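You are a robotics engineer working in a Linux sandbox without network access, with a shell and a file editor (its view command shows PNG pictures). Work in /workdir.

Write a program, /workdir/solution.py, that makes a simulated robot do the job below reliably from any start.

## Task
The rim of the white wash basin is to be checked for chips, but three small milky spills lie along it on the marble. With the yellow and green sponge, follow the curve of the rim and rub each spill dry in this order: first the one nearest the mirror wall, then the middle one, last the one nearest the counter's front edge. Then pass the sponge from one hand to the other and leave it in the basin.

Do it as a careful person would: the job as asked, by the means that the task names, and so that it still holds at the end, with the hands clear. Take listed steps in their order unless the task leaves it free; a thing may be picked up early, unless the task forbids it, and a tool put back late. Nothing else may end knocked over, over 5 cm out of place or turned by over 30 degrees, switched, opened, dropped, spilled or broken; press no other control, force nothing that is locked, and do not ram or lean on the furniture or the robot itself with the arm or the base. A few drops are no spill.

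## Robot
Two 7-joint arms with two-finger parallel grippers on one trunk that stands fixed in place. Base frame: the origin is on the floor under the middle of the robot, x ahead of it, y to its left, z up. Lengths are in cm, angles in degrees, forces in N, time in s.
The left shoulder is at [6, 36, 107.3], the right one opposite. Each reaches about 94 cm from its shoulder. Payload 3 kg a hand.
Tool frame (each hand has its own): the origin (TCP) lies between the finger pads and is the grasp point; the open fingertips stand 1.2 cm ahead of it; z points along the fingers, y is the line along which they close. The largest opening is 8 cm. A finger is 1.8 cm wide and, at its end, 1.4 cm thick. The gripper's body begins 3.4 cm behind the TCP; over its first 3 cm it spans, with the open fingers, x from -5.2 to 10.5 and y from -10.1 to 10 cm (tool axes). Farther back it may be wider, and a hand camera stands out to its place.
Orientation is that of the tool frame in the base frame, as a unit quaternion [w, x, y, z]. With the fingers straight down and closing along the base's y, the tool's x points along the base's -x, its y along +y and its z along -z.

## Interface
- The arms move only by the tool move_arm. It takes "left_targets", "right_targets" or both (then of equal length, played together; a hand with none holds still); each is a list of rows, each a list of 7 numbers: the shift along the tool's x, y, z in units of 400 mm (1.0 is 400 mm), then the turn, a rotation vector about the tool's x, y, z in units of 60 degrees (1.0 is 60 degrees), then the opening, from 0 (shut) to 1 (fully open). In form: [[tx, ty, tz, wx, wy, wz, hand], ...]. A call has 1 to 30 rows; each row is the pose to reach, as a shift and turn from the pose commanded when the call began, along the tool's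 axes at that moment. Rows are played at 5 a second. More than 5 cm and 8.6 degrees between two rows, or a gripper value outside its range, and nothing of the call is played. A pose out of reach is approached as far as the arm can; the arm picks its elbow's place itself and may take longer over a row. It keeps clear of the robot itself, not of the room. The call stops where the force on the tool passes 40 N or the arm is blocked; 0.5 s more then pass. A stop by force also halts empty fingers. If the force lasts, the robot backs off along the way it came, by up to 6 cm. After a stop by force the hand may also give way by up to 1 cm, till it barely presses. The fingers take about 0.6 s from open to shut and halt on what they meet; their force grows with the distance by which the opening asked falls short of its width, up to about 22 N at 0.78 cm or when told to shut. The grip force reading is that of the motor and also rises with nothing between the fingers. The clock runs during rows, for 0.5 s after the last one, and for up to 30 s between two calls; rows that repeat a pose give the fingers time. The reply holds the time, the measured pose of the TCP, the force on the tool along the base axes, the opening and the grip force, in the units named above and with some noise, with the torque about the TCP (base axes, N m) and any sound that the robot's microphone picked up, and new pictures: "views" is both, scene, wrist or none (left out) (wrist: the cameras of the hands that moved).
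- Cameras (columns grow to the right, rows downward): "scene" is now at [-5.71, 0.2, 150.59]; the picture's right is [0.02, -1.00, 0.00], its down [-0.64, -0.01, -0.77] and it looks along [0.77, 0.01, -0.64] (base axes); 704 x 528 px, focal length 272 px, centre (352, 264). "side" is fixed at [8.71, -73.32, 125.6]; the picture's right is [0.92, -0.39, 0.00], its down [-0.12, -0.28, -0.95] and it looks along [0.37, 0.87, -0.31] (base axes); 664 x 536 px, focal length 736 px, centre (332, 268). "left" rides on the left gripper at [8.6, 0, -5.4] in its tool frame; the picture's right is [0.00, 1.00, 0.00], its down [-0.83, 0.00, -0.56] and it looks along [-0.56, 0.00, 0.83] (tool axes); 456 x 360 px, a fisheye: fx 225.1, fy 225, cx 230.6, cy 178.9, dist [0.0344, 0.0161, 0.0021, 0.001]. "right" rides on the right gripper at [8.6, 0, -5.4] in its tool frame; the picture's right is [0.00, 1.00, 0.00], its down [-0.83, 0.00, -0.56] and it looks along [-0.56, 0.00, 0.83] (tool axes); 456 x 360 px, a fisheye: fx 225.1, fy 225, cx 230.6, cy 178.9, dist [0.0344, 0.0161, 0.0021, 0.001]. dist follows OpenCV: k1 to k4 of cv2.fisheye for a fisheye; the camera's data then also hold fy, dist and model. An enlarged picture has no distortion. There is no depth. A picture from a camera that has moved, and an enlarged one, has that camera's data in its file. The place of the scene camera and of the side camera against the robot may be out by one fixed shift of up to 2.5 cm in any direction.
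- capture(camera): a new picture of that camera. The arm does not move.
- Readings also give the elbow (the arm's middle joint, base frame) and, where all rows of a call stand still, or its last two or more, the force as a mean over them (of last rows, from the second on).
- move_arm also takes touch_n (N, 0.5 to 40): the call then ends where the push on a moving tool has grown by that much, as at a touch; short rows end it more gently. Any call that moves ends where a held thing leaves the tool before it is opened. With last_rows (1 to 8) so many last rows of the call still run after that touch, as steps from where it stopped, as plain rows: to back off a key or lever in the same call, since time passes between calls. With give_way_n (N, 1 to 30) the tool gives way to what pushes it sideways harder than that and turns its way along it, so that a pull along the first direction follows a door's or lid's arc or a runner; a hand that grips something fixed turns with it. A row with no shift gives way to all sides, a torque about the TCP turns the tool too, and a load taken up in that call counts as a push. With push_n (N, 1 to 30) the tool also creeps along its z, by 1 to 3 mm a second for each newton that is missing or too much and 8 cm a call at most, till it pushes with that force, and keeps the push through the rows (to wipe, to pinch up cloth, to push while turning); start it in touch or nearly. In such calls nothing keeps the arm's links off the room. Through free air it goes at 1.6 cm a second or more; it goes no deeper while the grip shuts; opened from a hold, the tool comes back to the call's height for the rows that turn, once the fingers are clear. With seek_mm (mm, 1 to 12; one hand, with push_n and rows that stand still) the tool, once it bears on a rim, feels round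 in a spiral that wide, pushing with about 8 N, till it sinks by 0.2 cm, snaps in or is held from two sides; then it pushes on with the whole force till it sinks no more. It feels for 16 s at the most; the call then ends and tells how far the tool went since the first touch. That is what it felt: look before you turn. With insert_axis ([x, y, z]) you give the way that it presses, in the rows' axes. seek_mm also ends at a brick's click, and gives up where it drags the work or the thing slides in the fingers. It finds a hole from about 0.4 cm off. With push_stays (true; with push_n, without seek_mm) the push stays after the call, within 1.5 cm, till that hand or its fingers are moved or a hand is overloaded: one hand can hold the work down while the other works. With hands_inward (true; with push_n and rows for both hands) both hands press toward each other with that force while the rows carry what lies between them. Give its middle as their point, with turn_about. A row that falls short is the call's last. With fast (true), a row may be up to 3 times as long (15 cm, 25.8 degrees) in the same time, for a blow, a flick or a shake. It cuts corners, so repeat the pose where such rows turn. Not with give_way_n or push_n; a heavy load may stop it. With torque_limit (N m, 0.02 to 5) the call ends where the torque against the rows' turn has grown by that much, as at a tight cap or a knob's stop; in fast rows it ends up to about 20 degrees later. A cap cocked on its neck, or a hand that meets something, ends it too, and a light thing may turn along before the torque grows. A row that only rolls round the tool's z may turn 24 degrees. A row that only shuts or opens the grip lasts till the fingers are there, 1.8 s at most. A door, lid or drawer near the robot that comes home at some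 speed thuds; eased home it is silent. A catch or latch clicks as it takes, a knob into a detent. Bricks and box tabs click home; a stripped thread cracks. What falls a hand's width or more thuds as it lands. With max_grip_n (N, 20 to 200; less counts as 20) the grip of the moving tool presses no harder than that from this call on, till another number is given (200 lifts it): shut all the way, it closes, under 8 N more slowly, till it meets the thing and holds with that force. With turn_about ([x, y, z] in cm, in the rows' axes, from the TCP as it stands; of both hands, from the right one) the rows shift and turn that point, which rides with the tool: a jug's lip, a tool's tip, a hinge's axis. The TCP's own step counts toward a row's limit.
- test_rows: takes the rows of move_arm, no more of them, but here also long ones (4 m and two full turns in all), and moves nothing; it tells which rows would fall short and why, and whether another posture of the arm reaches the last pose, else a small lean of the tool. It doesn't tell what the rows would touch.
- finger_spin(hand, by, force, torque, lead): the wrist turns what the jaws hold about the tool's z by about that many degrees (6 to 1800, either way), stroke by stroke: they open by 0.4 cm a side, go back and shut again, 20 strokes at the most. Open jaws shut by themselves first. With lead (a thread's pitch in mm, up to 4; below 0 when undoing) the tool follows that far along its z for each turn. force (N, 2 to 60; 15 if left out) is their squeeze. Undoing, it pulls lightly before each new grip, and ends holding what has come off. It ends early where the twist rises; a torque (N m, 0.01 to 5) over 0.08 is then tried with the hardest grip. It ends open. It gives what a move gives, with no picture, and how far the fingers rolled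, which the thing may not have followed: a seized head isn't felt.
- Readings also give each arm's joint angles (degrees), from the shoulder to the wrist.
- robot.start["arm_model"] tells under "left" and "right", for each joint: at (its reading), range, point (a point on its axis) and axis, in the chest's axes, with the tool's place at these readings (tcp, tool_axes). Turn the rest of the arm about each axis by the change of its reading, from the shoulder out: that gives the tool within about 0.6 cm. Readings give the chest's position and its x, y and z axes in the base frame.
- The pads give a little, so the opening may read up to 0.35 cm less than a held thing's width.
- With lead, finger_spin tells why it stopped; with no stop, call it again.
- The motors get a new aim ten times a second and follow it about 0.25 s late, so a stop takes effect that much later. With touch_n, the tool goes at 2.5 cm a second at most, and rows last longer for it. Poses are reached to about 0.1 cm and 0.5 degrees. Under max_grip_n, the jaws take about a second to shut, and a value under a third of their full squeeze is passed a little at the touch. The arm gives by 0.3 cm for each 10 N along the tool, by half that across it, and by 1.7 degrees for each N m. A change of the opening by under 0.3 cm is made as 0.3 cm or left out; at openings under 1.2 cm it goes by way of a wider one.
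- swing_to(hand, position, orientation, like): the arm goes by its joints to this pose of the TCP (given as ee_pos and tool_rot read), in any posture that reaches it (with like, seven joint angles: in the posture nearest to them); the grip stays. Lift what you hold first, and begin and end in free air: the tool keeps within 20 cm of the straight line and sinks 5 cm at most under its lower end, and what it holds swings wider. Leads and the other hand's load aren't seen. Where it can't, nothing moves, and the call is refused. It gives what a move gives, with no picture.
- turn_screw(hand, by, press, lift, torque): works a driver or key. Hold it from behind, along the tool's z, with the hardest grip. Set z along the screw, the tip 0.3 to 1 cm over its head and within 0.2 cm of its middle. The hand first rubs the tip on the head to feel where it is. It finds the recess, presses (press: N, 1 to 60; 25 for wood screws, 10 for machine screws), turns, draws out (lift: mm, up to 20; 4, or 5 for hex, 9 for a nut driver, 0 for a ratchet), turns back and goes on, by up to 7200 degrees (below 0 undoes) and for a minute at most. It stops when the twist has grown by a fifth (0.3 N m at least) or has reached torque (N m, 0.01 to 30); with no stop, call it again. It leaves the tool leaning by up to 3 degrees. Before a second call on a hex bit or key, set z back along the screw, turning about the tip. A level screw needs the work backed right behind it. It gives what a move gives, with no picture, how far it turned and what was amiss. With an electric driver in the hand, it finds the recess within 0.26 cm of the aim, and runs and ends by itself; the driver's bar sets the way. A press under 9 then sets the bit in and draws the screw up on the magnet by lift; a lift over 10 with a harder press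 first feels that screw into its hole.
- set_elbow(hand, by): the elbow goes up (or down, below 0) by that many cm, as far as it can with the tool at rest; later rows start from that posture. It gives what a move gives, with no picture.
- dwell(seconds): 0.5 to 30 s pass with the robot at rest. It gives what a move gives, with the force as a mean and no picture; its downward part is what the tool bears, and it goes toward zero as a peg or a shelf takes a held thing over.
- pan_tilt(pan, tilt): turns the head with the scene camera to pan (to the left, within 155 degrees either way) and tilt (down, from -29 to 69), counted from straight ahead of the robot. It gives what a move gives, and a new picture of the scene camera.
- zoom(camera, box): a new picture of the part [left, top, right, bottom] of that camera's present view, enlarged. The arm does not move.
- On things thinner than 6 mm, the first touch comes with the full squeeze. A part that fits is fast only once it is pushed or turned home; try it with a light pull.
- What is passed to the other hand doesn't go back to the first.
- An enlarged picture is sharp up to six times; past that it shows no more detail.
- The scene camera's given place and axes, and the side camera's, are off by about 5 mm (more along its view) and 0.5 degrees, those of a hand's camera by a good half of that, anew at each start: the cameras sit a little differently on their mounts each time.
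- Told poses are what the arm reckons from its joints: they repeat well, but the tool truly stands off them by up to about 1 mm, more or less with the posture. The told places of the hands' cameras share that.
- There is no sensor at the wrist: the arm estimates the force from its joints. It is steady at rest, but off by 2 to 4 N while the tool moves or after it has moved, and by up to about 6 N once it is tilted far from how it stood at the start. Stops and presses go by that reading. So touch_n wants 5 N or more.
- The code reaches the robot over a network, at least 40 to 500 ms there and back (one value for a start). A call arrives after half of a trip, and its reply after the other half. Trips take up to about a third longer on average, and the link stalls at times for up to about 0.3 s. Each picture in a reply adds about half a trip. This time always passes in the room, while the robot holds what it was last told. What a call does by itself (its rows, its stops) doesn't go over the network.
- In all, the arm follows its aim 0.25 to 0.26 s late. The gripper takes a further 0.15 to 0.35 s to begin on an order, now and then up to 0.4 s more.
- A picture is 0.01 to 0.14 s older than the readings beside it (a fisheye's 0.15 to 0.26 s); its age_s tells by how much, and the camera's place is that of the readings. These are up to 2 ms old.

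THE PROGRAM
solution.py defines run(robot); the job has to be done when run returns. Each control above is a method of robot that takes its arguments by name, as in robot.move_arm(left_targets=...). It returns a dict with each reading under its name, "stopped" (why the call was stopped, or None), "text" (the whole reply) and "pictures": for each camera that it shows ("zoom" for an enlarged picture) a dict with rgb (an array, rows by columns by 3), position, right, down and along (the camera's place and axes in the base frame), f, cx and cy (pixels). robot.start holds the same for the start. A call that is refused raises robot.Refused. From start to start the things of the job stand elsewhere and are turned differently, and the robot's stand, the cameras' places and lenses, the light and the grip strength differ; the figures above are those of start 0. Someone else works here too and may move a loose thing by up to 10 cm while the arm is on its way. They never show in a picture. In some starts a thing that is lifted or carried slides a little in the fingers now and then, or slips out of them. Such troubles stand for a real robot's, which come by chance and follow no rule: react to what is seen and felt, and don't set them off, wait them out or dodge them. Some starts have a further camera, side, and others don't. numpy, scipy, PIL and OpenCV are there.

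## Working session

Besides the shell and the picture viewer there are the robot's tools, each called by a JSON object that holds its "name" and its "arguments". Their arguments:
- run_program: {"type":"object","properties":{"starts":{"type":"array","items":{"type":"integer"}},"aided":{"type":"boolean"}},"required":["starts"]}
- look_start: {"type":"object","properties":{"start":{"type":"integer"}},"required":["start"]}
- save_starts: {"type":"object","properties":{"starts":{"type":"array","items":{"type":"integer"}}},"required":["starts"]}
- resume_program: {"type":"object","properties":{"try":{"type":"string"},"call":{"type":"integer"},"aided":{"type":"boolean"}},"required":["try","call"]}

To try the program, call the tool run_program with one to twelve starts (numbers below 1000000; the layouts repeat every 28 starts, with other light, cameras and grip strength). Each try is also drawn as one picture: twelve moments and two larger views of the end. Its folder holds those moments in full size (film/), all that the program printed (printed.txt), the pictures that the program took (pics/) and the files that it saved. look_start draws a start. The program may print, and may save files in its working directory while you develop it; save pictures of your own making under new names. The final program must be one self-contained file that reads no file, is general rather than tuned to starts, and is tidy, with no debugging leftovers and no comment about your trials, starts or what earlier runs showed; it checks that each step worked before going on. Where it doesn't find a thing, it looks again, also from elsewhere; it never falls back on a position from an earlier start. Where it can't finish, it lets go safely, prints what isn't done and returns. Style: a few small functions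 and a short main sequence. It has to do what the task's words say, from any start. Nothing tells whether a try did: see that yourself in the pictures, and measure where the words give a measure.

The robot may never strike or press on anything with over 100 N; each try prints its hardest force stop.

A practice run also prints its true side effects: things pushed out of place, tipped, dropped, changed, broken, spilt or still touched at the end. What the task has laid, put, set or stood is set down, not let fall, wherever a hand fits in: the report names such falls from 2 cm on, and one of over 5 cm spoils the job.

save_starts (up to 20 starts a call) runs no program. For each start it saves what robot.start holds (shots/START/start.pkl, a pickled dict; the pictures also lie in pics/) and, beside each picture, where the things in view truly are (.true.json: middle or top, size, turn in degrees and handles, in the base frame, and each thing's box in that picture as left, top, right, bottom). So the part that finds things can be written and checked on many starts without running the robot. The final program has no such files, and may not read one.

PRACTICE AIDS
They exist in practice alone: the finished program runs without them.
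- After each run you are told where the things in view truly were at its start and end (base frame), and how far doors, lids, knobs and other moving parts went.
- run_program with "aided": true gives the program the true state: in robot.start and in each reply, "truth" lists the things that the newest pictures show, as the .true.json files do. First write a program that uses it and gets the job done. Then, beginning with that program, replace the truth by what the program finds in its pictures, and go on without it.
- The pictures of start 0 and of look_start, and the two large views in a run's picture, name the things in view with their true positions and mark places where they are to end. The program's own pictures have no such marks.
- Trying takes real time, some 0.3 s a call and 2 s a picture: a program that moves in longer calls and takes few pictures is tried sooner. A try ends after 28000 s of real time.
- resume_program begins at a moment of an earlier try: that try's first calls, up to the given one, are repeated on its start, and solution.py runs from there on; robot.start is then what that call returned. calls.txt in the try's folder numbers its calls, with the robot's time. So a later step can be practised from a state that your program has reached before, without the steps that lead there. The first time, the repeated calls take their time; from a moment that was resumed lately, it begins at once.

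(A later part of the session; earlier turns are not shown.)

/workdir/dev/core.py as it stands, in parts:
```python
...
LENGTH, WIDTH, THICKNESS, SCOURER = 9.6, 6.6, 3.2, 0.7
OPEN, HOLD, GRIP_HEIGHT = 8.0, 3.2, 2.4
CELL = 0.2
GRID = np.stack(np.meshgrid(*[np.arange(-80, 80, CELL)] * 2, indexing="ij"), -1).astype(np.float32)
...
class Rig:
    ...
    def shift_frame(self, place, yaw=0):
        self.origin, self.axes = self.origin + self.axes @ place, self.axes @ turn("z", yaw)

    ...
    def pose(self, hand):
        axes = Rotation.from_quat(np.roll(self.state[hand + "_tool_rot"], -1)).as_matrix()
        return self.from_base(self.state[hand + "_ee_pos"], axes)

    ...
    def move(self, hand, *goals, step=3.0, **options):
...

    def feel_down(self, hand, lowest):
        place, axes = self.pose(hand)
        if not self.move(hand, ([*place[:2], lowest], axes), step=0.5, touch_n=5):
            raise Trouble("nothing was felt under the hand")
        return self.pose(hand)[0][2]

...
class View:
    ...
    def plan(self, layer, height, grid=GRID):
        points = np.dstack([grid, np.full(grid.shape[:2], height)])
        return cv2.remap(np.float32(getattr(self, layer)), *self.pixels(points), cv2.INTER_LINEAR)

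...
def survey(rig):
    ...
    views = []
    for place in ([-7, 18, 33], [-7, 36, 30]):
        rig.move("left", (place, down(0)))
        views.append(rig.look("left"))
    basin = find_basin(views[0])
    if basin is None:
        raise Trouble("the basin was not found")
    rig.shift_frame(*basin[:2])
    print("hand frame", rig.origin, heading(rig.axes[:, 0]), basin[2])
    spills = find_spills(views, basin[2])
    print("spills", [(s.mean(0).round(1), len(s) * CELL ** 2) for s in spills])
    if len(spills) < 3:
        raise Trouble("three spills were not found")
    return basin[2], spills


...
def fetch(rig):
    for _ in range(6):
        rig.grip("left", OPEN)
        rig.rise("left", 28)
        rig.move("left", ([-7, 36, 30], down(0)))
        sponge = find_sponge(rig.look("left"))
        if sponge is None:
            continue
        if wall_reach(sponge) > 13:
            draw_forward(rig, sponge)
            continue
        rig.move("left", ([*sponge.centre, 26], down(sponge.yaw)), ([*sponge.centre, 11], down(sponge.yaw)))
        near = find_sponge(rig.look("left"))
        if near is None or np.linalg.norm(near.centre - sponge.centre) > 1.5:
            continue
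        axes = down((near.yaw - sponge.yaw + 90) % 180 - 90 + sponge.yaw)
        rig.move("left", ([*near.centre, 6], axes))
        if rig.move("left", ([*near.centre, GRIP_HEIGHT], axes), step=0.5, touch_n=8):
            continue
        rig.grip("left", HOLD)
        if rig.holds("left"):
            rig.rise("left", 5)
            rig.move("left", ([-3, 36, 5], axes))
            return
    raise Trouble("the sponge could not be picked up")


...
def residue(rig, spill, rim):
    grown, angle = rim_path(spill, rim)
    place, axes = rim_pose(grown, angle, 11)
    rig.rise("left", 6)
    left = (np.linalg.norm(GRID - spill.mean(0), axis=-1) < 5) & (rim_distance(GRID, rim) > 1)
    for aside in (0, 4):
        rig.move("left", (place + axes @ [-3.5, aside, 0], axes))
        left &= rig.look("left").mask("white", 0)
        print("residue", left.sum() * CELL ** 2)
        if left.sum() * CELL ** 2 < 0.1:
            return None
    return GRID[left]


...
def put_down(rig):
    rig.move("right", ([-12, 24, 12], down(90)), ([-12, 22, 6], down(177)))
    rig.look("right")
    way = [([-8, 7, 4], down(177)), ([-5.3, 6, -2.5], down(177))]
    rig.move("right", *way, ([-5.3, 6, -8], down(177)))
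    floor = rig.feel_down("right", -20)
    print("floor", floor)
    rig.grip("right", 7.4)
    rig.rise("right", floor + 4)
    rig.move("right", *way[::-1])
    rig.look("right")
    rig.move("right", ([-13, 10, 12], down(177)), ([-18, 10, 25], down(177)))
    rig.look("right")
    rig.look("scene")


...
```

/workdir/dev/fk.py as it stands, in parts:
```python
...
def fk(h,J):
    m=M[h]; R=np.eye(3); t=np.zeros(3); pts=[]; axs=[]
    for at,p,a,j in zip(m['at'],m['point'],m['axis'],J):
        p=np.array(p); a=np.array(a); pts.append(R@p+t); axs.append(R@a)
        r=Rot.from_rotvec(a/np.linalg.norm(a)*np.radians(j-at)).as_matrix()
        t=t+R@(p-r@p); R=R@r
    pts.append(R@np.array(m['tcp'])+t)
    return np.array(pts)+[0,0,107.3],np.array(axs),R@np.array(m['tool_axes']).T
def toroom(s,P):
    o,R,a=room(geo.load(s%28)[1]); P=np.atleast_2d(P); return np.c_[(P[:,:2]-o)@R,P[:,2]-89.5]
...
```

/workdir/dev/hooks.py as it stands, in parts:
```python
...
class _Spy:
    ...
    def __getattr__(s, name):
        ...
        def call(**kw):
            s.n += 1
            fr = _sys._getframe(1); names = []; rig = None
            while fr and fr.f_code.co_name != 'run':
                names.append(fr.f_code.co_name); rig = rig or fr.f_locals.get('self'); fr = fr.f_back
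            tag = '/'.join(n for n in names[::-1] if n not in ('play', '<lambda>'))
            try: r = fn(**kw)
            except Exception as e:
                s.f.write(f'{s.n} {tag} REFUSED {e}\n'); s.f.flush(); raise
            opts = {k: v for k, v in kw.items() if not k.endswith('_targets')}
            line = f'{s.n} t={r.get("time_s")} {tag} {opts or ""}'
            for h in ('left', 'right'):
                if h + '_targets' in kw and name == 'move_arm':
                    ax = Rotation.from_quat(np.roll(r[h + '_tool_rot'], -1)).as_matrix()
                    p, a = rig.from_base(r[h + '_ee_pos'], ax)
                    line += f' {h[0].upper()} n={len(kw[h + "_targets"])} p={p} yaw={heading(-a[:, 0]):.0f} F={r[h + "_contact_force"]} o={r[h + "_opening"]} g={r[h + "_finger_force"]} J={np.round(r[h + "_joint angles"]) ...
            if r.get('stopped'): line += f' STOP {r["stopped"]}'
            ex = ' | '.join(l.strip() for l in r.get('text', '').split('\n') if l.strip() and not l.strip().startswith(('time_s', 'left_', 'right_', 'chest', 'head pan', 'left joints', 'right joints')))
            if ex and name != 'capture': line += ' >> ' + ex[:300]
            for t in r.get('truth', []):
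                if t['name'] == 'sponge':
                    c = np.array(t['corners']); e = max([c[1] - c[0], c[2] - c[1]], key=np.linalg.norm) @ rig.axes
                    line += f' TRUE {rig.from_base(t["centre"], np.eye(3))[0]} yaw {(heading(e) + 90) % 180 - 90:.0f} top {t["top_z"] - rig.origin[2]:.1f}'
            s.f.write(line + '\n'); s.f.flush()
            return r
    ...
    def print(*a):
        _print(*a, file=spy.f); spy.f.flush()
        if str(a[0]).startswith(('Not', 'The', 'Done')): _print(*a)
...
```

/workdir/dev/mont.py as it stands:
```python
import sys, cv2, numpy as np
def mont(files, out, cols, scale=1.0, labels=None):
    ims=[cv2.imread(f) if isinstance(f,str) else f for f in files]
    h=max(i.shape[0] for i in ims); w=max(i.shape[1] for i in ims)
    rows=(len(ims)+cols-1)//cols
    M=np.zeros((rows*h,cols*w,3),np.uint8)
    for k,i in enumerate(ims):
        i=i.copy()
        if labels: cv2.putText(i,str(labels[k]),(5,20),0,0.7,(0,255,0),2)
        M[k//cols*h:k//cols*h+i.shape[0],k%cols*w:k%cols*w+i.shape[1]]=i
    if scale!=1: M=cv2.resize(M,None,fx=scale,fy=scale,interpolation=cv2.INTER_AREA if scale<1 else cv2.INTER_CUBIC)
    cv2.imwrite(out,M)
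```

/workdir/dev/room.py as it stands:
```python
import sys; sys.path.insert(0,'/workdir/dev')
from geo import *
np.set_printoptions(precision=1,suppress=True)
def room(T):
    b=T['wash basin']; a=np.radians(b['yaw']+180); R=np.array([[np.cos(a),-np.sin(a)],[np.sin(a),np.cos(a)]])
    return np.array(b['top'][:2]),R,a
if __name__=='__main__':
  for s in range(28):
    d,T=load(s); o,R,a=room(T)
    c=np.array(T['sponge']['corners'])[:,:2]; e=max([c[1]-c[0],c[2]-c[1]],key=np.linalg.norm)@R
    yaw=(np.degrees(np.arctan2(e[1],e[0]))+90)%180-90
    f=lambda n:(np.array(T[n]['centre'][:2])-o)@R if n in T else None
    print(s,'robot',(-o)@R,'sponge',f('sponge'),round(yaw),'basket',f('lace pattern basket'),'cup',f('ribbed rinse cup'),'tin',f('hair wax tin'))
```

View /workdir/dev/m1.png

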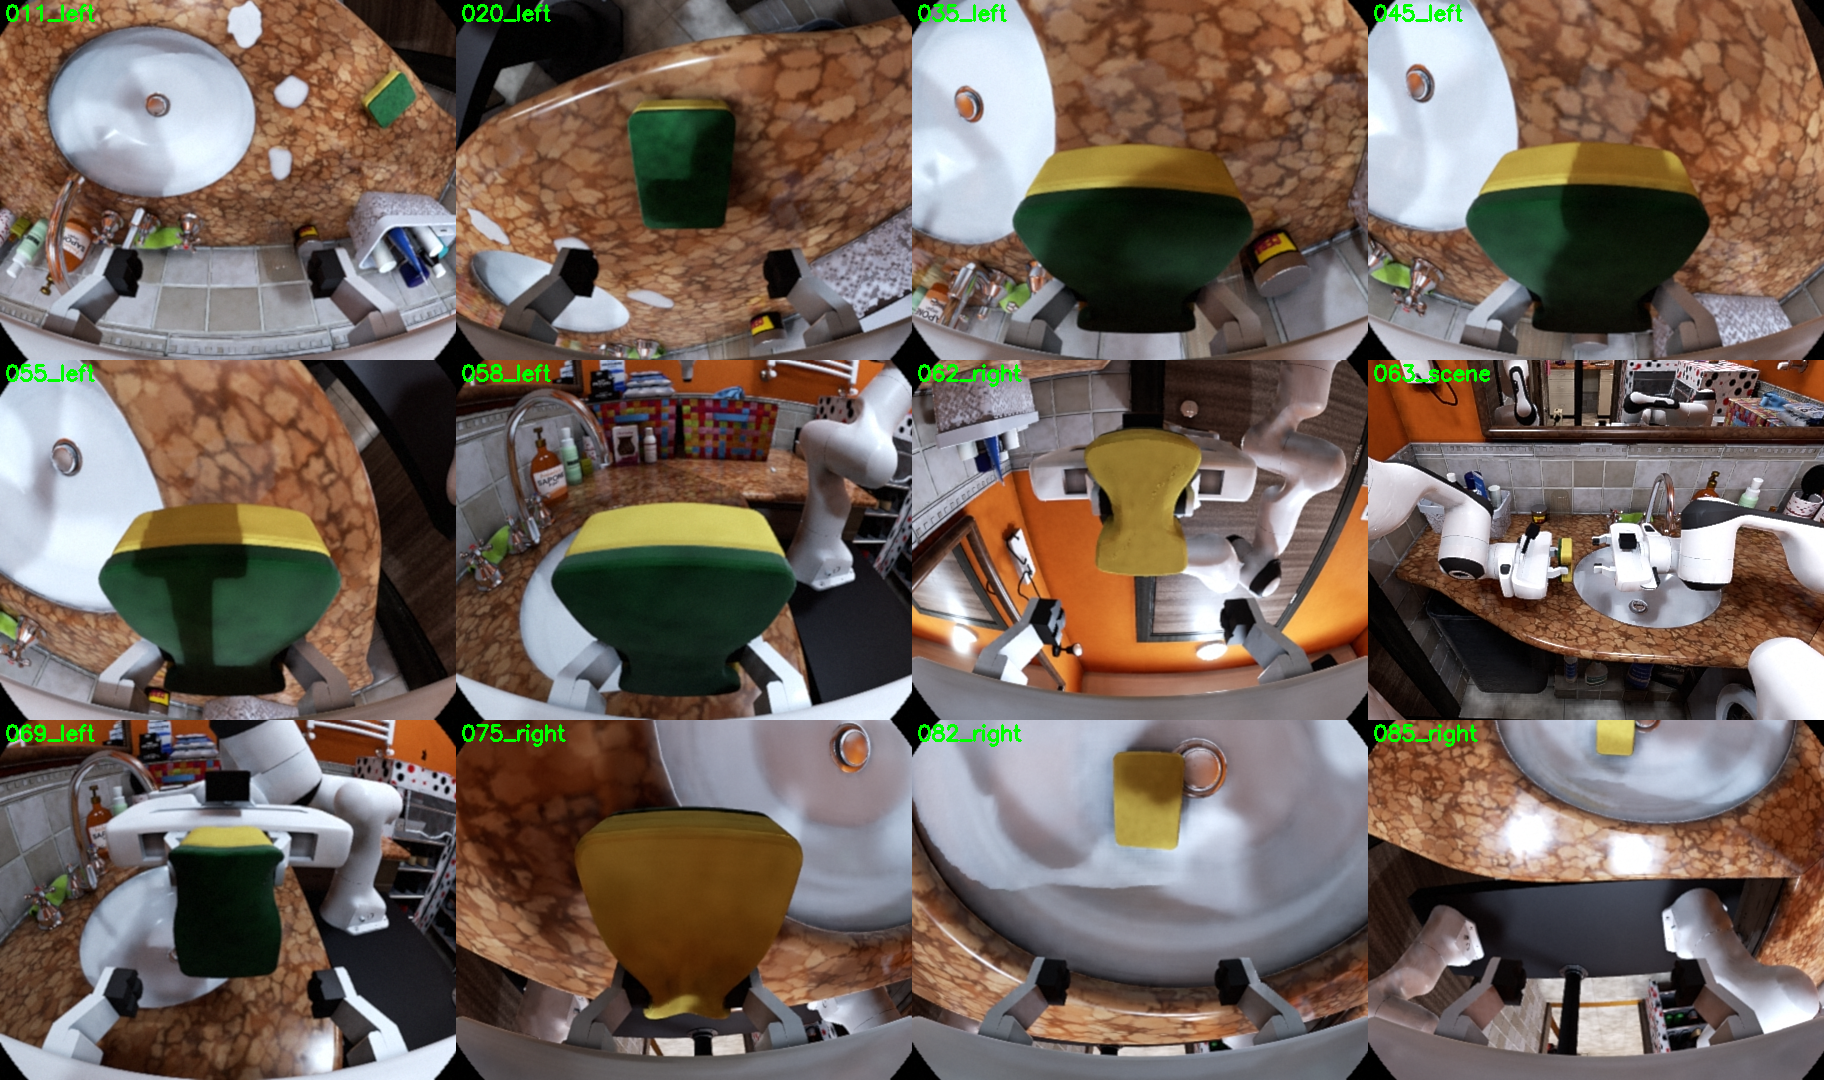

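```bash
cd /workdir; python3 - <<'E'
s=open('dev/core.py').read()
s=s.replace('''    def feel_down(self, hand, lowest):
        place, axes = self.pose(hand)
        if not self.move(hand, ([*place[:2], lowest], axes), step=0.5, touch_n=5):''','''    def feel_down(self, hand, lowest, step=0.5):
        place, axes = self.pose(hand)
        if not self.move(hand, ([*place[:2], lowest], axes), step=step, touch_n=6):''')
s=s.replace('''        rig.move("left", ([*near.centre, 6], axes))
        if rig.move("left", ([*near.centre, GRIP_HEIGHT], axes), step=0.5, touch_n=8):
            continue
''','''        rig.move("left", ([*near.centre, 5.5], axes))
        counter = rig.feel_down("left", -0.4, step=0.2) - FINGERTIP
        if counter > 1.5:
            continue
        rig.shift_frame([0, 0, counter])
        print("counter", rig.origin)
        rig.move("left", ([*near.centre, GRIP_HEIGHT], axes))
''')
s=s.replace('OPEN, HOLD, GRIP_HEIGHT = 8.0, 3.2, 2.4','OPEN, HOLD, FINGERTIP, GRIP_HEIGHT = 8.0, 3.2, 1.2, 2.4')
s=s.replace('[-3.5, aside, 0]','[-6, aside, 0]').replace('[-5.3, 6,','[-4.5, 6.3,')
s=s.replace('''    print("hand frame",''','''    print("AB height", counter_height2([views]) + rig.origin[2])
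    print("hand frame",''')
open('dev/core.py','w').write(s)
h=open('dev/hooks.py').read()
h=h.replace("""            if ex and name != 'capture': line += ' >> ' + ex[:300]""","""            if r.get('stopped'): ex = ex.replace(r['stopped'], '')
            if ex.strip(' |') and name != 'capture': line += ' >> ' + ex[:200]""")
h=h.replace("""line += f' STOP {r["stopped"]}'""","""line += ' STOP ' + r["stopped"].replace('stopped in ', '').replace('the force on the tool changed by as much as was asked', 'touch').split('; the commanded')[0]""")
h+='''
def counter_height2(pairs):
    grid = GRID[::3, ::3]
    def match(height):
        pair = pairs[0]
        both = np.minimum(*[view.plan("marble", height, grid) for view in pair]) > 0.9
        return np.corrcoef([view.plan("grain", height, grid)[both] for view in pair])[0, 1]
    return max(np.arange(-2, 2, 0.1), key=match)
'''
open('dev/hooks.py','w').write(h)
E
cat dev/core.py dev/hooks.py > solution.py
cat > dev/show.py <<'E'
import sys,re,glob
for d in sorted(glob.glob(f'/workdir/runs/{sys.argv[1]}*')):
    print('==',d.split('/')[-1])
    for l in open(d+'/spy.txt'):
        l=l.rstrip()
        if len(sys.argv)>2 and not re.search(sys.argv[2],l): continue
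        l=re.sub(r' el=\[.*?\]','',l); l=re.sub(r"\{'camera': '(\w+)'\}",r'\1',l); l=l.replace('t=None ','')
        if len(sys.argv)<4: l=re.sub(r' J=\[.*?\]','',l)
        print(re.sub(r' +',' ',l)[:300])
E
```

```text
(no output)
```

{"name": "run_program", "arguments": {"starts": [1,2,3,4,5,6,7,8], "aided": true}}

```text
start 1: the program ran to its end; ended at 147 s after 71 calls; force stops 0; side effects: none; picture: runs/010_start1/film.png
truly, at the start (base frame, cm): sponge middle [48.4, 24.6, 91.1]; wash basin top [56.5, -21.5, 73.8], turned 180.0 degrees; hair gel tube middle [76.2, 31.4, 101.5], turned -135.0 degrees; deodorant stick middle [76.4, 39.3, 98.5], turned -110.0 degrees; body foam can middle [81.3, 35.0, 100.3], turned -110.0 degrees; herb tonic bottle middle [80.7, 28.5, 97.9], turned -110.0 degrees; mouthwash bottle middle [81.6, 42.5, 100.1], turned -100.0 degrees; dental floss card middle [77.0, 45.8, 96.8], turned -95.0 degrees; lace pattern basket middle [80.0, 39.2, 95.9], turned 173.0 degrees; deodorant can middle [83.3, 49.1, 97.1], turned -100.0 degrees; lamp lead middle [84.2, 40.0, 138.1]; basin hot tap middle [80.5, -13.8, 95.9], turned to 0.0 degrees (shut 0.0, open 180.0); basin plug rod middle [80.4, -24.3, 95.8], slid to -0.0 (shut 0.0, open 2.0); hair wax tin middle [85.4, 14.5, 92.3], turned -120.0 degrees; door lever middle [27.6, 59.5, 110.0], turned to -0.0 degrees (shut 0.0, open 35.0); ribbed rinse cup middle [84.4, 6.2, 95.8], turned 180.0 degrees
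truly, at the end (base frame, cm): sponge middle [55.1, -15.3, 75.4]; wash basin top [56.5, -21.5, 73.8], turned 180.0 degrees; door lever middle [27.6, 59.5, 110.0], turned to -0.0 degrees (shut 0.0, open 35.0); hair gel tube middle [76.2, 31.4, 101.5], turned -135.0 degrees; deodorant stick middle [76.4, 39.3, 98.5], turned -110.0 degrees; body foam can middle [81.3, 35.0, 100.3], turned -110.0 degrees; herb tonic bottle middle [80.7, 28.5, 97.9], turned -110.0 degrees; dental floss card middle [77.0, 45.8, 96.8], turned -95.0 degrees; mouthwash bottle middle [81.6, 42.5, 100.1], turned -100.0 degrees; lace pattern basket middle [80.0, 39.2, 95.9], turned 173.0 degrees; lamp lead middle [84.2, 40.0, 138.1]; basin plug middle [56.5, -21.5, 74.8], slid to 0.8 (shut 0.0, open 0.8)
truly, parts that move: basin hot tap turns from 0 (shut) to 180 (open) degrees: 0 at the start, 0 to 0 on the way, 0 at the end; basin plug rod slides from 0 (shut) to 20 (open) mm: -0 at the start, -0 to -0 on the way, -0 at the end; door lever turns from 0 (shut) to 35 (open) degrees: -0 at the start, -0 to -0 on the way, -0 at the end; basin plug slides from 0 (shut) to 8 (open) mm: 8 at the start, 8 to 8 on the way, 8 at the end; basin cold tap turns from 0 (shut) to 180 (open) degrees: 0 at the start, 0 to 0 on the way, 0 at the end

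start 2: the program ran to its end; ended at 124 s after 71 calls; force stops 0; side effects: none; picture: runs/010_start2/film.png
truly, at the start (base frame, cm): sponge middle [50.1, 18.1, 91.1]; wash basin top [61.5, -21.5, 73.8], turned -180.0 degrees; hair gel tube middle [81.2, 31.4, 101.5], turned -135.0 degrees; basin cold tap middle [84.7, -34.2, 95.9], turned to 0.0 degrees (shut 0.0, open 180.0); basin plug rod middle [85.4, -24.3, 95.8], slid to -0.0 (shut 0.0, open 2.0); deodorant stick middle [81.4, 39.3, 98.5], turned -110.0 degrees; body foam can middle [86.3, 35.0, 100.3], turned -110.0 degrees; basin hot tap middle [85.5, -13.8, 95.9], turned to 0.0 degrees (shut 0.0, open 180.0); herb tonic bottle middle [85.7, 28.5, 97.9], turned -110.0 degrees; dental floss card middle [81.9, 45.8, 96.8], turned -95.0 degrees; basin plug middle [61.5, -21.5, 74.8], slid to 0.8 (shut 0.0, open 0.8); mouthwash bottle middle [86.6, 42.5, 100.1], turned -100.0 degrees; door lever middle [32.6, 59.5, 110.0], turned to -0.0 degrees (shut 0.0, open 35.0); liquid soap bottle middle [87.9, -45.6, 98.7], turned -125.0 degrees; lace pattern basket middle [85.0, 39.2, 95.9], turned 173.0 degrees; lamp lead middle [89.2, 40.0, 138.1]
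truly, at the end (base frame, cm): sponge middle [60.0, -15.4, 75.4]; wash basin top [61.5, -21.5, 73.8], turned -180.0 degrees; door lever middle [32.6, 59.5, 110.0], turned to -0.0 degrees (shut 0.0, open 35.0); hair gel tube middle [81.2, 31.4, 101.5], turned -135.0 degrees; deodorant stick middle [81.4, 39.3, 98.5], turned -110.0 degrees; body foam can middle [86.3, 35.0, 100.3], turned -110.0 degrees; herb tonic bottle middle [85.7, 28.5, 97.9], turned -110.0 degrees; dental floss card middle [81.9, 45.8, 96.8], turned -95.0 degrees; mouthwash bottle middle [86.6, 42.5, 100.1], turned -100.0 degrees; lace pattern basket middle [85.0, 39.2, 95.9], turned 173.0 degrees; lamp lead middle [89.2, 40.0, 138.1]; basin plug middle [61.5, -21.5, 74.8], slid to 0.8 (shut 0.0, open 0.8)
truly, parts that move: basin cold tap turns from 0 (shut) to 180 (open) degrees: 0 at the start, 0 to 0 on the way, 0 at the end; basin plug rod slides from 0 (shut) to 20 (open) mm: -0 at the start, -0 to -0 on the way, -0 at the end; basin hot tap turns from 0 (shut) to 180 (open) degrees: 0 at the start, 0 to 0 on the way, 0 at the end; basin plug slides from 0 (shut) to 8 (open) mm: 8 at the start, 8 to 8 on the way, 8 at the end; door lever turns from 0 (shut) to 35 (open) degrees: -0 at the start, -0 to -0 on the way, -0 at the end; soap pump slides from 0 (shut) to 13 (open) mm: -0 at the start, -0 to -0 on the way, -0 at the end; washing machine power key slides from 0 (shut) to 4 (open) mm: -0 at the start, -0 to -0 on the way, -0 at the end; washing machine half load key slides from 0 (shut) to 4 (open) mm: -0 at the start, -0 to -0 on the way, -0 at the end

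start 3: the program ran to its end; ended at 43 s after 26 calls; force stops 0; side effects: sponge is still touched; picture: runs/010_start3/film.png
truly, at the start (base frame, cm): sponge middle [52.8, 24.4, 91.1]; wash basin top [56.5, -21.5, 73.8], turned 180.0 degrees; hair gel tube middle [76.2, 31.4, 101.5], turned -135.0 degrees; basin hot tap middle [80.5, -13.8, 95.9], turned to 0.0 degrees (shut 0.0, open 180.0); basin plug rod middle [80.4, -24.3, 95.8], slid to -0.0 (shut 0.0, open 2.0); deodorant stick middle [76.4, 39.3, 98.5], turned -110.0 degrees; door lever middle [27.6, 59.5, 110.0], turned to -0.0 degrees (shut 0.0, open 35.0); basin cold tap middle [79.7, -34.2, 95.9], turned to 0.0 degrees (shut 0.0, open 180.0); herb tonic bottle middle [80.7, 28.5, 97.9], turned -110.0 degrees; body foam can middle [81.3, 35.0, 100.3], turned -110.0 degrees; basin plug middle [56.5, -21.5, 74.8], slid to 0.8 (shut 0.0, open 0.8); dental floss card middle [77.0, 45.8, 96.8], turned -95.0 degrees; lace pattern basket middle [80.0, 39.2, 95.9], turned 173.0 degrees; mouthwash bottle middle [81.6, 42.5, 100.1], turned -100.0 degrees; green basin cloth middle [85.8, -21.7, 90.5], its own corners [[86.1, -14.8, 89.6], [85.9, -28.1, 89.6], [83.0, -28.9, 91.2], [82.3, -15.6, 91.0]], 34% lying open; soap pump middle [82.5, -45.3, 110.3], slid to -0.0 (shut 0.0, open 1.3)
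truly, at the end (base frame, cm): sponge middle [53.0, 24.4, 93.5]; wash basin top [56.5, -21.5, 73.8], turned 180.0 degrees; hair gel tube middle [76.2, 31.4, 101.5], turned -135.0 degrees; deodorant stick middle [76.4, 39.3, 98.5], turned -110.0 degrees; herb tonic bottle middle [80.7, 28.5, 97.9], turned -110.0 degrees; body foam can middle [81.3, 35.0, 100.3], turned -110.0 degrees; lace pattern basket middle [80.0, 39.2, 95.9], turned 173.0 degrees; dental floss card middle [77.0, 45.8, 96.8], turned -95.0 degrees; hair wax tin middle [85.4, 14.5, 92.3], turned -120.0 degrees; mouthwash bottle middle [81.6, 42.5, 100.1], turned -100.0 degrees; ribbed rinse cup middle [84.4, 6.2, 95.8], turned 180.0 degrees; soap pump middle [82.5, -45.3, 110.3], slid to -0.0 (shut 0.0, open 1.3)
truly, parts that move: basin hot tap turns from 0 (shut) to 180 (open) degrees: 0 at the start, 0 to 0 on the way, 0 at the end; basin plug rod slides from 0 (shut) to 20 (open) mm: -0 at the start, -0 to -0 on the way, -0 at the end; door lever turns from 0 (shut) to 35 (open) degrees: -0 at the start, -0 to -0 on the way, -0 at the end; basin cold tap turns from 0 (shut) to 180 (open) degrees: 0 at the start, 0 to 0 on the way, 0 at the end; basin plug slides from 0 (shut) to 8 (open) mm: 8 at the start, 8 to 8 on the way, 8 at the end; soap pump slides from 0 (shut) to 13 (open) mm: -0 at the start, -0 to -0 on the way, -0 at the end
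Not done: the left arm was stopped: stopped in row 1 (left hand): the held thing left the tool; the commanded pose is now the measured one

start 4: the program ran to its end; ended at 47 s after 45 calls; force stops 0; side effects: none; picture: runs/010_start4/film.png
truly, at the start (base frame, cm): sponge middle [64.5, 16.7, 91.1]; wash basin top [56.5, -26.5, 73.8], turned 180.0 degrees; hair gel tube middle [76.2, 26.4, 101.5], turned -135.0 degrees; herb tonic bottle middle [80.7, 23.5, 97.9], turned -110.0 degrees; deodorant stick middle [76.4, 34.3, 98.5], turned -110.0 degrees; body foam can middle [81.3, 30.0, 100.3], turned -110.0 degrees; lace pattern basket middle [80.0, 34.2, 95.9], turned 173.0 degrees; basin plug rod middle [80.4, -29.3, 95.8], slid to -0.0 (shut 0.0, open 2.0); mouthwash bottle middle [81.6, 37.5, 100.1], turned -100.0 degrees; basin hot tap middle [80.5, -18.8, 95.9], turned to 0.0 degrees (shut 0.0, open 180.0); basin cold tap middle [79.7, -39.2, 95.9], turned to 0.0 degrees (shut 0.0, open 180.0); dental floss card middle [77.0, 40.8, 96.8], turned -95.0 degrees; ribbed rinse cup middle [84.4, 1.2, 95.8], turned 180.0 degrees; hair wax tin middle [85.4, 9.5, 92.3], turned -120.0 degrees; basin plug middle [56.5, -26.5, 74.8], slid to 0.8 (shut 0.0, open 0.8); soap pump middle [82.5, -50.3, 110.3], slid to -0.0 (shut 0.0, open 1.3)
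truly, at the end (base frame, cm): sponge middle [59.7, 16.5, 92.8]; wash basin top [56.5, -26.5, 73.8], turned 180.0 degrees; hair gel tube middle [76.2, 26.4, 101.5], turned -135.0 degrees; herb tonic bottle middle [80.7, 23.5, 97.9], turned -110.0 degrees; deodorant stick middle [76.4, 34.3, 98.5], turned -110.0 degrees; body foam can middle [81.3, 30.0, 100.3], turned -110.0 degrees; ribbed rinse cup middle [84.4, 1.2, 95.8], turned 180.0 degrees; hair wax tin middle [85.4, 9.5, 92.3], turned -120.0 degrees; lace pattern basket middle [80.0, 34.2, 95.9], turned 173.0 degrees
truly, parts that move: basin plug rod slides from 0 (shut) to 20 (open) mm: -0 at the start, -0 to -0 on the way, -0 at the end; basin hot tap turns from 0 (shut) to 180 (open) degrees: 0 at the start, 0 to 0 on the way, 0 at the end; basin cold tap turns from 0 (shut) to 180 (open) degrees: 0 at the start, 0 to 0 on the way, 0 at the end; basin plug slides from 0 (shut) to 8 (open) mm: 8 at the start, 8 to 8 on the way, 8 at the end; soap pump slides from 0 (shut) to 13 (open) mm: -0 at the start, -0 to -0 on the way, -0 at the end; door lever turns from 0 (shut) to 35 (open) degrees: -0 at the start, -0 to -0 on the way, -0 at the end
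Not done: the sponge could not be picked up

start 5: the program ran to its end; ended at 100 s after 51 calls; force stops 0; side effects: sponge is still touched; picture: runs/010_start5/film.png
truly, at the start (base frame, cm): sponge middle [27.5, 53.5, 91.1]; wash basin top [62.2, 24.8, 73.8], turned -135.0 degrees; hair gel tube middle [38.7, 76.1, 101.5], turned -90.0 degrees; ribbed rinse cup middle [62.4, 64.1, 95.8], turned -135.0 degrees; herb tonic bottle middle [43.9, 77.3, 97.9], turned -65.0 degrees; hair wax tin middle [57.2, 70.7, 92.3], turned -75.0 degrees; basin hot tap middle [73.7, 47.2, 95.9], turned to 0.0 degrees (shut 0.0, open 180.0); body foam can middle [39.8, 82.3, 100.3], turned -65.0 degrees; deodorant stick middle [33.3, 81.8, 98.5], turned -65.0 degrees
truly, at the end (base frame, cm): sponge middle [36.5, 32.7, 104.4]; wash basin top [62.2, 24.8, 73.8], turned -135.0 degrees; basin hot tap middle [73.7, 47.2, 95.9], turned to 0.0 degrees (shut 0.0, open 180.0); basin plug middle [62.2, 24.8, 74.8], slid to 0.8 (shut 0.0, open 0.8); ribbed rinse cup middle [62.4, 64.1, 95.8], turned -135.0 degrees; cotton wool ball middle [67.1, -42.5, 90.2]; hair gel tube middle [38.7, 76.1, 101.5], turned -90.0 degrees; hair wax tin middle [57.2, 70.7, 92.3], turned -75.0 degrees; herb tonic bottle middle [43.9, 77.3, 97.9], turned -65.0 degrees
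truly, parts that move: basin hot tap turns from 0 (shut) to 180 (open) degrees: 0 at the start, 0 to 0 on the way, 0 at the end; basin plug rod slides from 0 (shut) to 20 (open) mm: -0 at the start, -0 to -0 on the way, -0 at the end; basin plug slides from 0 (shut) to 8 (open) mm: 8 at the start, 8 to 8 on the way, 8 at the end; basin cold tap turns from 0 (shut) to 180 (open) degrees: 0 at the start, 0 to 0 on the way, 0 at the end
Not done: the left arm was stopped: stopped in row 17 (left hand): the arm was blocked (forearm on something outside); the commanded pose is now the measured one

start 6: the program ran to its end; ended at 51 s after 45 calls; force stops 0; side effects: none; picture: runs/010_start6/film.png
truly, at the start (base frame, cm): sponge middle [69.4, 19.4, 91.1]; wash basin top [61.5, -21.5, 73.8], turned 180.0 degrees; hair gel tube middle [81.2, 31.4, 101.5], turned -135.0 degrees; basin plug rod middle [85.4, -24.3, 95.8], slid to -0.0 (shut 0.0, open 2.0); basin cold tap middle [84.7, -34.2, 95.9], turned to 0.0 degrees (shut 0.0, open 180.0); deodorant stick middle [81.4, 39.3, 98.5], turned -110.0 degrees; basin hot tap middle [85.5, -13.8, 95.9], turned to 0.0 degrees (shut 0.0, open 180.0); herb tonic bottle middle [85.7, 28.5, 97.9], turned -110.0 degrees; body foam can middle [86.3, 35.0, 100.3], turned -110.0 degrees; door lever middle [32.6, 59.5, 110.0], turned to -0.0 degrees (shut 0.0, open 35.0); dental floss card middle [82.0, 45.8, 96.8], turned -95.0 degrees; lace pattern basket middle [85.0, 39.2, 95.9], turned 173.0 degrees; liquid soap bottle middle [87.9, -45.6, 98.7], turned -125.0 degrees; mouthwash bottle middle [86.6, 42.5, 100.1], turned -100.0 degrees; green basin cloth middle [90.8, -21.7, 90.5], its own corners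 [[91.1, -14.8, 89.6], [90.9, -28.1, 89.6], [88.0, -28.9, 91.2], [87.3, -15.6, 91.0]], 34% lying open; deodorant can middle [88.3, 49.1, 97.1], turned -100.0 degrees
truly, at the end (base frame, cm): sponge middle [63.1, 16.6, 92.8]; wash basin top [61.5, -21.5, 73.8], turned 180.0 degrees; hair gel tube middle [81.2, 31.4, 101.5], turned -135.0 degrees; herb tonic bottle middle [85.7, 28.5, 97.9], turned -110.0 degrees; ribbed rinse cup middle [89.4, 6.2, 95.8], turned 180.0 degrees; deodorant stick middle [81.4, 39.3, 98.5], turned -110.0 degrees; body foam can middle [86.3, 35.0, 100.3], turned -110.0 degrees; hair wax tin middle [90.4, 14.5, 92.3], turned -120.0 degrees
truly, parts that move: basin plug rod slides from 0 (shut) to 20 (open) mm: -0 at the start, -0 to -0 on the way, -0 at the end; basin cold tap turns from 0 (shut) to 180 (open) degrees: 0 at the start, 0 to 0 on the way, 0 at the end; basin hot tap turns from 0 (shut) to 180 (open) degrees: 0 at the start, 0 to 0 on the way, 0 at the end; door lever turns from 0 (shut) to 35 (open) degrees: -0 at the start, -0 to -0 on the way, -0 at the end; soap pump slides from 0 (shut) to 13 (open) mm: -0 at the start, -0 to -0 on the way, -0 at the end; basin plug slides from 0 (shut) to 8 (open) mm: 8 at the start, 8 to 8 on the way, 8 at the end
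Not done: the sponge could not be picked up

start 7: the program ran to its end; ended at 142 s after 71 calls; force stops 0; side effects: none; picture: runs/010_start7/film.png
truly, at the start (base frame, cm): sponge middle [69.7, 26.0, 91.1]; wash basin top [61.5, -21.5, 73.8], turned -180.0 degrees; hair gel tube middle [81.2, 31.4, 101.5], turned -135.0 degrees; deodorant stick middle [81.4, 39.3, 98.5], turned -110.0 degrees; body foam can middle [86.3, 35.0, 100.3], turned -110.0 degrees; herb tonic bottle middle [85.7, 28.5, 97.9], turned -110.0 degrees; lace pattern basket middle [85.0, 39.2, 95.9], turned 173.0 degrees; dental floss card middle [81.9, 45.8, 96.8], turned -95.0 degrees; mouthwash bottle middle [86.6, 42.5, 100.1], turned -100.0 degrees; door lever middle [32.6, 59.5, 110.0], turned to -0.0 degrees (shut 0.0, open 35.0); basin plug middle [61.5, -21.5, 74.8], slid to 0.8 (shut 0.0, open 0.8); deodorant can middle [88.2, 49.2, 97.1], turned -100.0 degrees; basin plug rod middle [85.4, -24.3, 95.8], slid to -0.0 (shut 0.0, open 2.0); basin hot tap middle [85.5, -13.8, 95.9], turned to 0.0 degrees (shut 0.0, open 180.0); basin cold tap middle [84.7, -34.2, 95.9], turned to 0.0 degrees (shut 0.0, open 180.0); hair wax tin middle [90.4, 14.5, 92.3], turned -120.0 degrees
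truly, at the end (base frame, cm): sponge middle [60.1, -15.5, 75.4]; wash basin top [61.5, -21.5, 73.8], turned -180.0 degrees; door lever middle [32.6, 59.5, 110.0], turned to -0.0 degrees (shut 0.0, open 35.0); hair gel tube middle [81.2, 31.4, 101.5], turned -135.0 degrees; deodorant stick middle [81.4, 39.3, 98.5], turned -110.0 degrees; body foam can middle [86.3, 35.0, 100.3], turned -110.0 degrees; herb tonic bottle middle [85.7, 28.5, 97.9], turned -110.0 degrees; dental floss card middle [81.9, 45.8, 96.8], turned -95.0 degrees; mouthwash bottle middle [86.6, 42.5, 100.1], turned -100.0 degrees; lace pattern basket middle [85.0, 39.2, 95.9], turned 173.0 degrees; basin plug middle [61.5, -21.5, 74.8], slid to 0.8 (shut 0.0, open 0.8)
truly, parts that move: door lever turns from 0 (shut) to 35 (open) degrees: -0 at the start, -0 to -0 on the way, -0 at the end; basin plug slides from 0 (shut) to 8 (open) mm: 8 at the start, 8 to 8 on the way, 8 at the end; basin plug rod slides from 0 (shut) to 20 (open) mm: -0 at the start, -0 to -0 on the way, -0 at the end; basin hot tap turns from 0 (shut) to 180 (open) degrees: 0 at the start, 0 to 0 on the way, 0 at the end; basin cold tap turns from 0 (shut) to 180 (open) degrees: 0 at the start, 0 to 0 on the way, 0 at the end; washing machine power key slides from 0 (shut) to 4 (open) mm: -0 at the start, -0 to -0 on the way, -0 at the end; washing machine half load key slides from 0 (shut) to 4 (open) mm: -0 at the start, -0 to -0 on the way, -0 at the end

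start 8: the program ran to its end; ended at 148 s after 80 calls; force stops 0; side effects: none; picture: runs/010_start8/film.png
truly, at the start (base frame, cm): sponge middle [63.6, 17.8, 91.1]; wash basin top [56.5, -21.5, 73.8], turned 180.0 degrees; hair gel tube middle [76.2, 31.4, 101.5], turned -135.0 degrees; deodorant stick middle [76.4, 39.3, 98.5], turned -110.0 degrees; body foam can middle [81.3, 35.0, 100.3], turned -110.0 degrees; herb tonic bottle middle [80.7, 28.5, 97.9], turned -110.0 degrees; mouthwash bottle middle [81.6, 42.5, 100.1], turned -100.0 degrees; dental floss card middle [77.0, 45.8, 96.8], turned -95.0 degrees; lace pattern basket middle [80.0, 39.2, 95.9], turned 173.0 degrees; basin hot tap middle [80.5, -13.8, 95.9], turned to 0.0 degrees (shut 0.0, open 180.0); basin plug rod middle [80.4, -24.3, 95.8], slid to -0.0 (shut 0.0, open 2.0); deodorant can middle [83.3, 49.1, 97.1], turned -100.0 degrees; basin cold tap middle [79.7, -34.2, 95.9], turned to 0.0 degrees (shut 0.0, open 180.0); soap pump middle [82.5, -45.3, 110.3], slid to -0.0 (shut 0.0, open 1.3); green basin cloth middle [85.8, -21.7, 90.5], its own corners [[86.1, -14.8, 89.6], [85.9, -28.1, 89.6], [83.0, -28.9, 91.2], [82.3, -15.6, 91.0]], 34% lying open; hair wax tin middle [85.4, 14.5, 92.3], turned -120.0 degrees
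truly, at the end (base frame, cm): sponge middle [55.0, -15.4, 75.4]; wash basin top [56.5, -21.5, 73.8], turned 180.0 degrees; door lever middle [27.6, 59.5, 110.0], turned to -0.0 degrees (shut 0.0, open 35.0); hair gel tube middle [76.2, 31.4, 101.5], turned -135.0 degrees; deodorant stick middle [76.4, 39.3, 98.5], turned -110.0 degrees; body foam can middle [81.3, 35.0, 100.3], turned -110.0 degrees; herb tonic bottle middle [80.7, 28.5, 97.9], turned -110.0 degrees; dental floss card middle [77.0, 45.8, 96.8], turned -95.0 degrees; mouthwash bottle middle [81.6, 42.5, 100.1], turned -100.0 degrees; lace pattern basket middle [80.0, 39.2, 95.9], turned 173.0 degrees; basin plug middle [56.5, -21.5, 74.8], slid to 0.8 (shut 0.0, open 0.8)
truly, parts that move: basin hot tap turns from 0 (shut) to 180 (open) degrees: 0 at the start, 0 to 0 on the way, 0 at the end; basin plug rod slides from 0 (shut) to 20 (open) mm: -0 at the start, -0 to -0 on the way, -0 at the end; basin cold tap turns from 0 (shut) to 180 (open) degrees: 0 at the start, 0 to 0 on the way, 0 at the end; soap pump slides from 0 (shut) to 13 (open) mm: -0 at the start, -0 to -0 on the way, -0 at the end; door lever turns from 0 (shut) to 35 (open) degrees: -0 at the start, -0 to -0 on the way, -0 at the end; basin plug slides from 0 (shut) to 8 (open) mm: 8 at the start, 8 to 8 on the way, 8 at the end
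```

```bash
cd /workdir; ls runs; python3 dev/show.py 010 'height|frame|counter|sponge\?|floor' | cut -c1-120; python3 dev/show.py 010_start3 | tail -9; python3 dev/show.py 010_start4 'draw' j;  python3 dev/show.py 010_start5 'pass' j
```

```text
003_start5
004_start0
005_start0
006_start0
007_start0
008_start0
009_start0
009_start5
010_start1
010_start2
010_start3
010_start4
010_start5
010_start6
010_start7
010_start8
== 010_start1
scene frame [ 58.21 -23.72 89.43] -1.528015136718782 [17.47 22.47]
AB height 89.43
hand frame [ 56.69 -21.38 89.43] -1.5550689697265552 [17.7 22.26]
sponge? [-9.14 45.6 ] [9.12 6.06] 128 54.08000000000001
sponge? [-9.32 45.46] [9.09 6.26] 128 55.44000000000001
counter [ 56.69 -21.38 89.54]
floor -14.049999999999997
== 010_start2
scene frame [ 62.48 -21.86 88.76] -2.975219726562493 [17.34 22.31]
AB height 89.25999999999999
hand frame [ 61.19 -21.63 88.76] -1.8365294933318985 [17.91 22.55]
sponge? [-12.7 39.4] [9.4 6.4] 180 59.76000000000001
sponge? [-12.08 39.31] [9.58 6.61] 3 62.360000000000014
counter [ 61.19 -21.63 89.55]
floor -14.219999999999997
== 010_start3
scene frame [ 56.83 -23.38 88.97] -2.6541595458984517 [17.33 22.43]
AB height 89.37
hand frame [ 56.31 -21.04 88.97] -1.4379166364669906 [17.81 22.34]
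sponge? [-4.75 45.68] [9.4 6.15] 105 56.44000000000001
sponge? [-4.41 45.3 ] [9.28 6.34] 104 58.20000000000001
counter [ 56.31 -21.04 89.5 ]
== 010_start4
scene frame [ 58.29 -26.09 87.99] -2.5903167724609593 [17.64 22.89]
AB height 89.79
hand frame [ 56.72 -26.33 87.99] -1.9854543209076145 [18.22 22.86]
sponge? [ 7.28 44.01] [9.62 6.35] 100 58.76000000000001
== 010_start5
scene frame [65.25 26.08 88.83] 42.556808471679695 [17.92 22.85]
AB height 88.73000000000002
hand frame [62.62 24.31 88.83] 44.03043937683106 [17.92 22.47]
sponge? [-4.94 44.89] [9.1 6.2] 11 55.32000000000001
sponge? [-4.69 44.94] [9.14 6.43] 11 54.12000000000001
counter [62.62 24.31 89.54]
== 010_start6
scene frame [ 62.26 -21.55 88.56] -0.670776367187468 [17.83 22.93]
AB height 89.16000000000001
hand frame [ 61.13 -22.5 88.56] -1.7794036865233807 [18.04 22.74]
sponge? [ 7.12 41.41] [9.34 6.09] 127 55.20000000000001
== 010_start7
scene frame [ 62.43 -20.35 89.09] -3.0152282714843857 [17.33 22.6 ]
AB height 89.09
hand frame [ 61.48 -21.56 89.09] -1.6715536117553782 [17.78 22.36]
sponge? [ 7. 47.7] [9.2 6.2] 180 54.52000000000001
sponge? [ 7.1 47.69] [9.35 6.5 ] 178 59.960000000000015
counter [ 61.48 -21.56 89.52]
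floor -14.450000000000006
== 010_start8
scene frame [ 56.43 -21.82 89.28] -2.7771301269530855 [17.24 22.27]
AB height 89.68
hand frame [ 56.58 -21.62 89.28] -1.252419710159259 [17.86 22.52]
sponge? [ 6.37 39.63] [9.03 6.13] 159 53.92000000000001
sponge? [ 0.67 39.67] [9.14 6.2 ] 158 55.04000000000001
sponge? [ 0.79 39.7 ] [9.33 6.49] 159 59.28000000000001
counter [ 56.58 -21.62 89.5 ]
floor -14.079999999999998
20 t=36.0 fetch/feel_down/move {'touch_n': 6} L n=30 p=[-4.41 45.32 1.73] yaw=-75 F=[0.2, 0.0, 1.0] o=7.99 g=0.1 STOP row 22 (left hand): touch TRUE [-4.65 45.34 2.13] yaw -76 top 3.7
counter [ 56.31 -21.04 89.5 ]
21 t=37.2 fetch/move L n=1 p=[-4.41 45.32 2.4 ] yaw=-75 F=[0.7, -0.2, -0.1] o=7.99 g=0.0 TRUE [-4.65 45.34 1.6 ] yaw -76 top 3.2
22 t=39.3 fetch/grip L n=4 p=[-4.41 45.31 2.5 ] yaw=-75 F=[0.6, 0.0, 2.9] o=2.61 g=14.9 STOP row 2 (left hand): the held thing left the tool TRUE [-4.45 45.35 1.7 ] yaw -76 top 3.3
23 t=40.6 fetch/rise/move L n=1 p=[-4.45 45.33 5.06] yaw=-75 F=[-0.1, 0.5, 0.3] o=2.57 g=14.5 STOP row 1 (left hand): the held thing left the tool TRUE [-4.45 45.35 4. ] yaw -76 top 5.8
Not done: the left arm was stopped: stopped in row 1 (left hand): the held thing left the tool; the commanded pose is now the measured one
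24 look scene TRUE [-4.45 45.35 4. ] yaw -76 top 5.8
25 look left TRUE [-4.45 45.35 4. ] yaw -76 top 5.8
26 look right TRUE [-4.45 45.35 4. ] yaw -76 top 5.8
== 010_start4
17 t=17.7 fetch/draw_forward/grip L n=4 p=[-7.06 35.97 29.97] yaw=0 F=[0.6, 0.1, 1.3] o=2.48 g=0.0 J=[ 17 -8 13 111 2 76 27] TRUE [ 6.28 43.27 3.11] yaw -80 top 4.7
18 t=20.9 fetch/draw_forward/move L n=13 p=[ 6.23 44.06 6.09] yaw=-0 F=[-2.8, 0.5, 1.7] o=2.48 g=0.1 J=[ 11 16 7 123 -12 28 25] TRUE [ 6.48 43.28 3.11] yaw -80 top 4.7
19 t=22.2 fetch/draw_forward/feel_down/move {'touch_n': 6} L n=8 p=[ 6.3 44.04 5.74] yaw=-0 F=[-1.0, 1.3, 5.9] o=2.48 g=0.0 J=[ 11 16 7 123 -12 27 25] STOP row 4 (left hand): touch TRUE [ 6.58 43.28 3.11] yaw -80 top 4.7
20 t=24.6 fetch/draw_forward/move {'push_n': 5} L n=9 p=[-1.81 43.98 4.91] yaw=0 F=[1.1, 1.1, 0.3] o=2.48 g=0.1 J=[ 13 6 7 139 -14 21 30] TRUE [ 1.49 42.9 4.71] yaw 89 top 8.0
21 t=25.6 fetch/draw_forward/rise/move L n=2 p=[-1.83 44.02 9.98] yaw=-0 F=[-1.2, -0.7, 0.1] o=2.48 g=0.0 J=[ 13 0 8 138 -10 28 26] TRUE [ 1.49 42.9 4.81] yaw 89 top 8.0
22 t=27.9 fetch/draw_forward/grip L n=4 p=[-1.85 44. 10. ] yaw=-0 F=[-1.6, -0.5, 1.0] o=7.99 g=0.1 J=[ 13 0 8 138 -10 28 26] TRUE [ 1.49 42.9 4.81] yaw 89 top 8.0
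== 010_start5
48 t=98.1 pass_over/move L n=20 p=[-11.99 24.99 15.32] yaw=30 F=[-0.3, 1.1, 0.7] o=3.43 g=8.7 J=[ 36 -48 -61 158 20 70 62] STOP row 17 (left hand): the arm was blocked (forearm on something outside) >> the left forearm leant on something, up to 11 N | stops so far: 1 | TRUE [-12.95 24.19 14.86] yaw 
```

```bash
cd /workdir; grep -n "pass_over\|residue/move" runs/010_start5/spy.txt | cut -c1-420; python3 - <<'E'
import sys; sys.path.insert(0,'/workdir/dev')
from fk import *
P,A,R=fk('left',[36,-48,-61,158,20,70,62]); print(P); print(toroom(5,P)); print(R)
from mont import mont
import glob
fs=sorted(glob.glob('runs/010_start5/pics/*.png'))[-3:]+sorted(glob.glob('runs/010_start3/pics/*.png'))[-3:-1]+sorted(glob.glob('runs/010_start4/pics/*left.png'))[-1:]
mont(fs,'dev/m1.png',3,.85,[f[5:] for f in fs])
E
```

```text
37:30 t=55.7 wipe/residue/move  L n=3 p=[14.09 25.57 11.03] yaw=-20 F=[-0.1, -0.8, -1.9] o=3.43 g=8.7 J=[ 54  -2 -72 130  -3  51   7] el=[-25.  45.  49.] TRUE [13.91 25.49  9.86] yaw -20 top 11.8
46:38 t=74.2 wipe/residue/move  L n=3 p=[ 0.02 29.96 11.08] yaw=16 F=[-0.2, -0.8, -0.4] o=3.43 g=8.9 J=[ 22 -32 -38 155 -24  55  63] el=[-33.  60.  48.] TRUE [-0.17 29.78  9.86] yaw 16 top 11.8
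55:46 t=93.2 wipe/residue/move  L n=3 p=[-11.68  24.1   10.94] yaw=40 F=[0.2, -0.9, -0.4] o=3.43 g=8.6 J=[ 20 -40 -17 164 -13  55  99] el=[-37.  62.  47.] TRUE [-11.88  23.99   9.76] yaw 40 top 11.7
58:48 t=98.1 pass_over/move  L n=20 p=[-11.99  24.99  15.32] yaw=30 F=[-0.3, 1.1, 0.7] o=3.43 g=8.7 J=[ 36 -48 -61 158  20  70  62] el=[-29.  69.  42.] STOP row 17 (left hand): the arm was blocked (forearm on something outside) >> the left forearm leant on something, up to 11 N | stops so far: 1 |  TRUE [-12.95  24.19  14.86] yaw 36 top 19.9
[[  6.   36.  107.3]
 [  6.   36.  107.3]
 [-13.   49.8 128.4]
 [ -6.6  54.1 131.4]
 [ 30.1  51.3 117.6]
 [ 30.1  51.3 117.6]
 [ 37.4  42.7 109.5]
 [ 36.5  33.9 104.8]]
[[-31.8  47.7  17.8]
 [-31.8  47.7  17.8]
 [-35.5  70.9  38.9]
 [-27.9  69.3  41.9]
 [ -4.   41.4  28.1]
 [ -4.   41.4  28.1]
 [ -4.9  30.2  20. ]
 [-11.7  24.6  15.3]]
[[-0.1 -1.  -0.1]
 [-0.5  0.1 -0.9]
 [ 0.9 -0.1 -0.5]]
```

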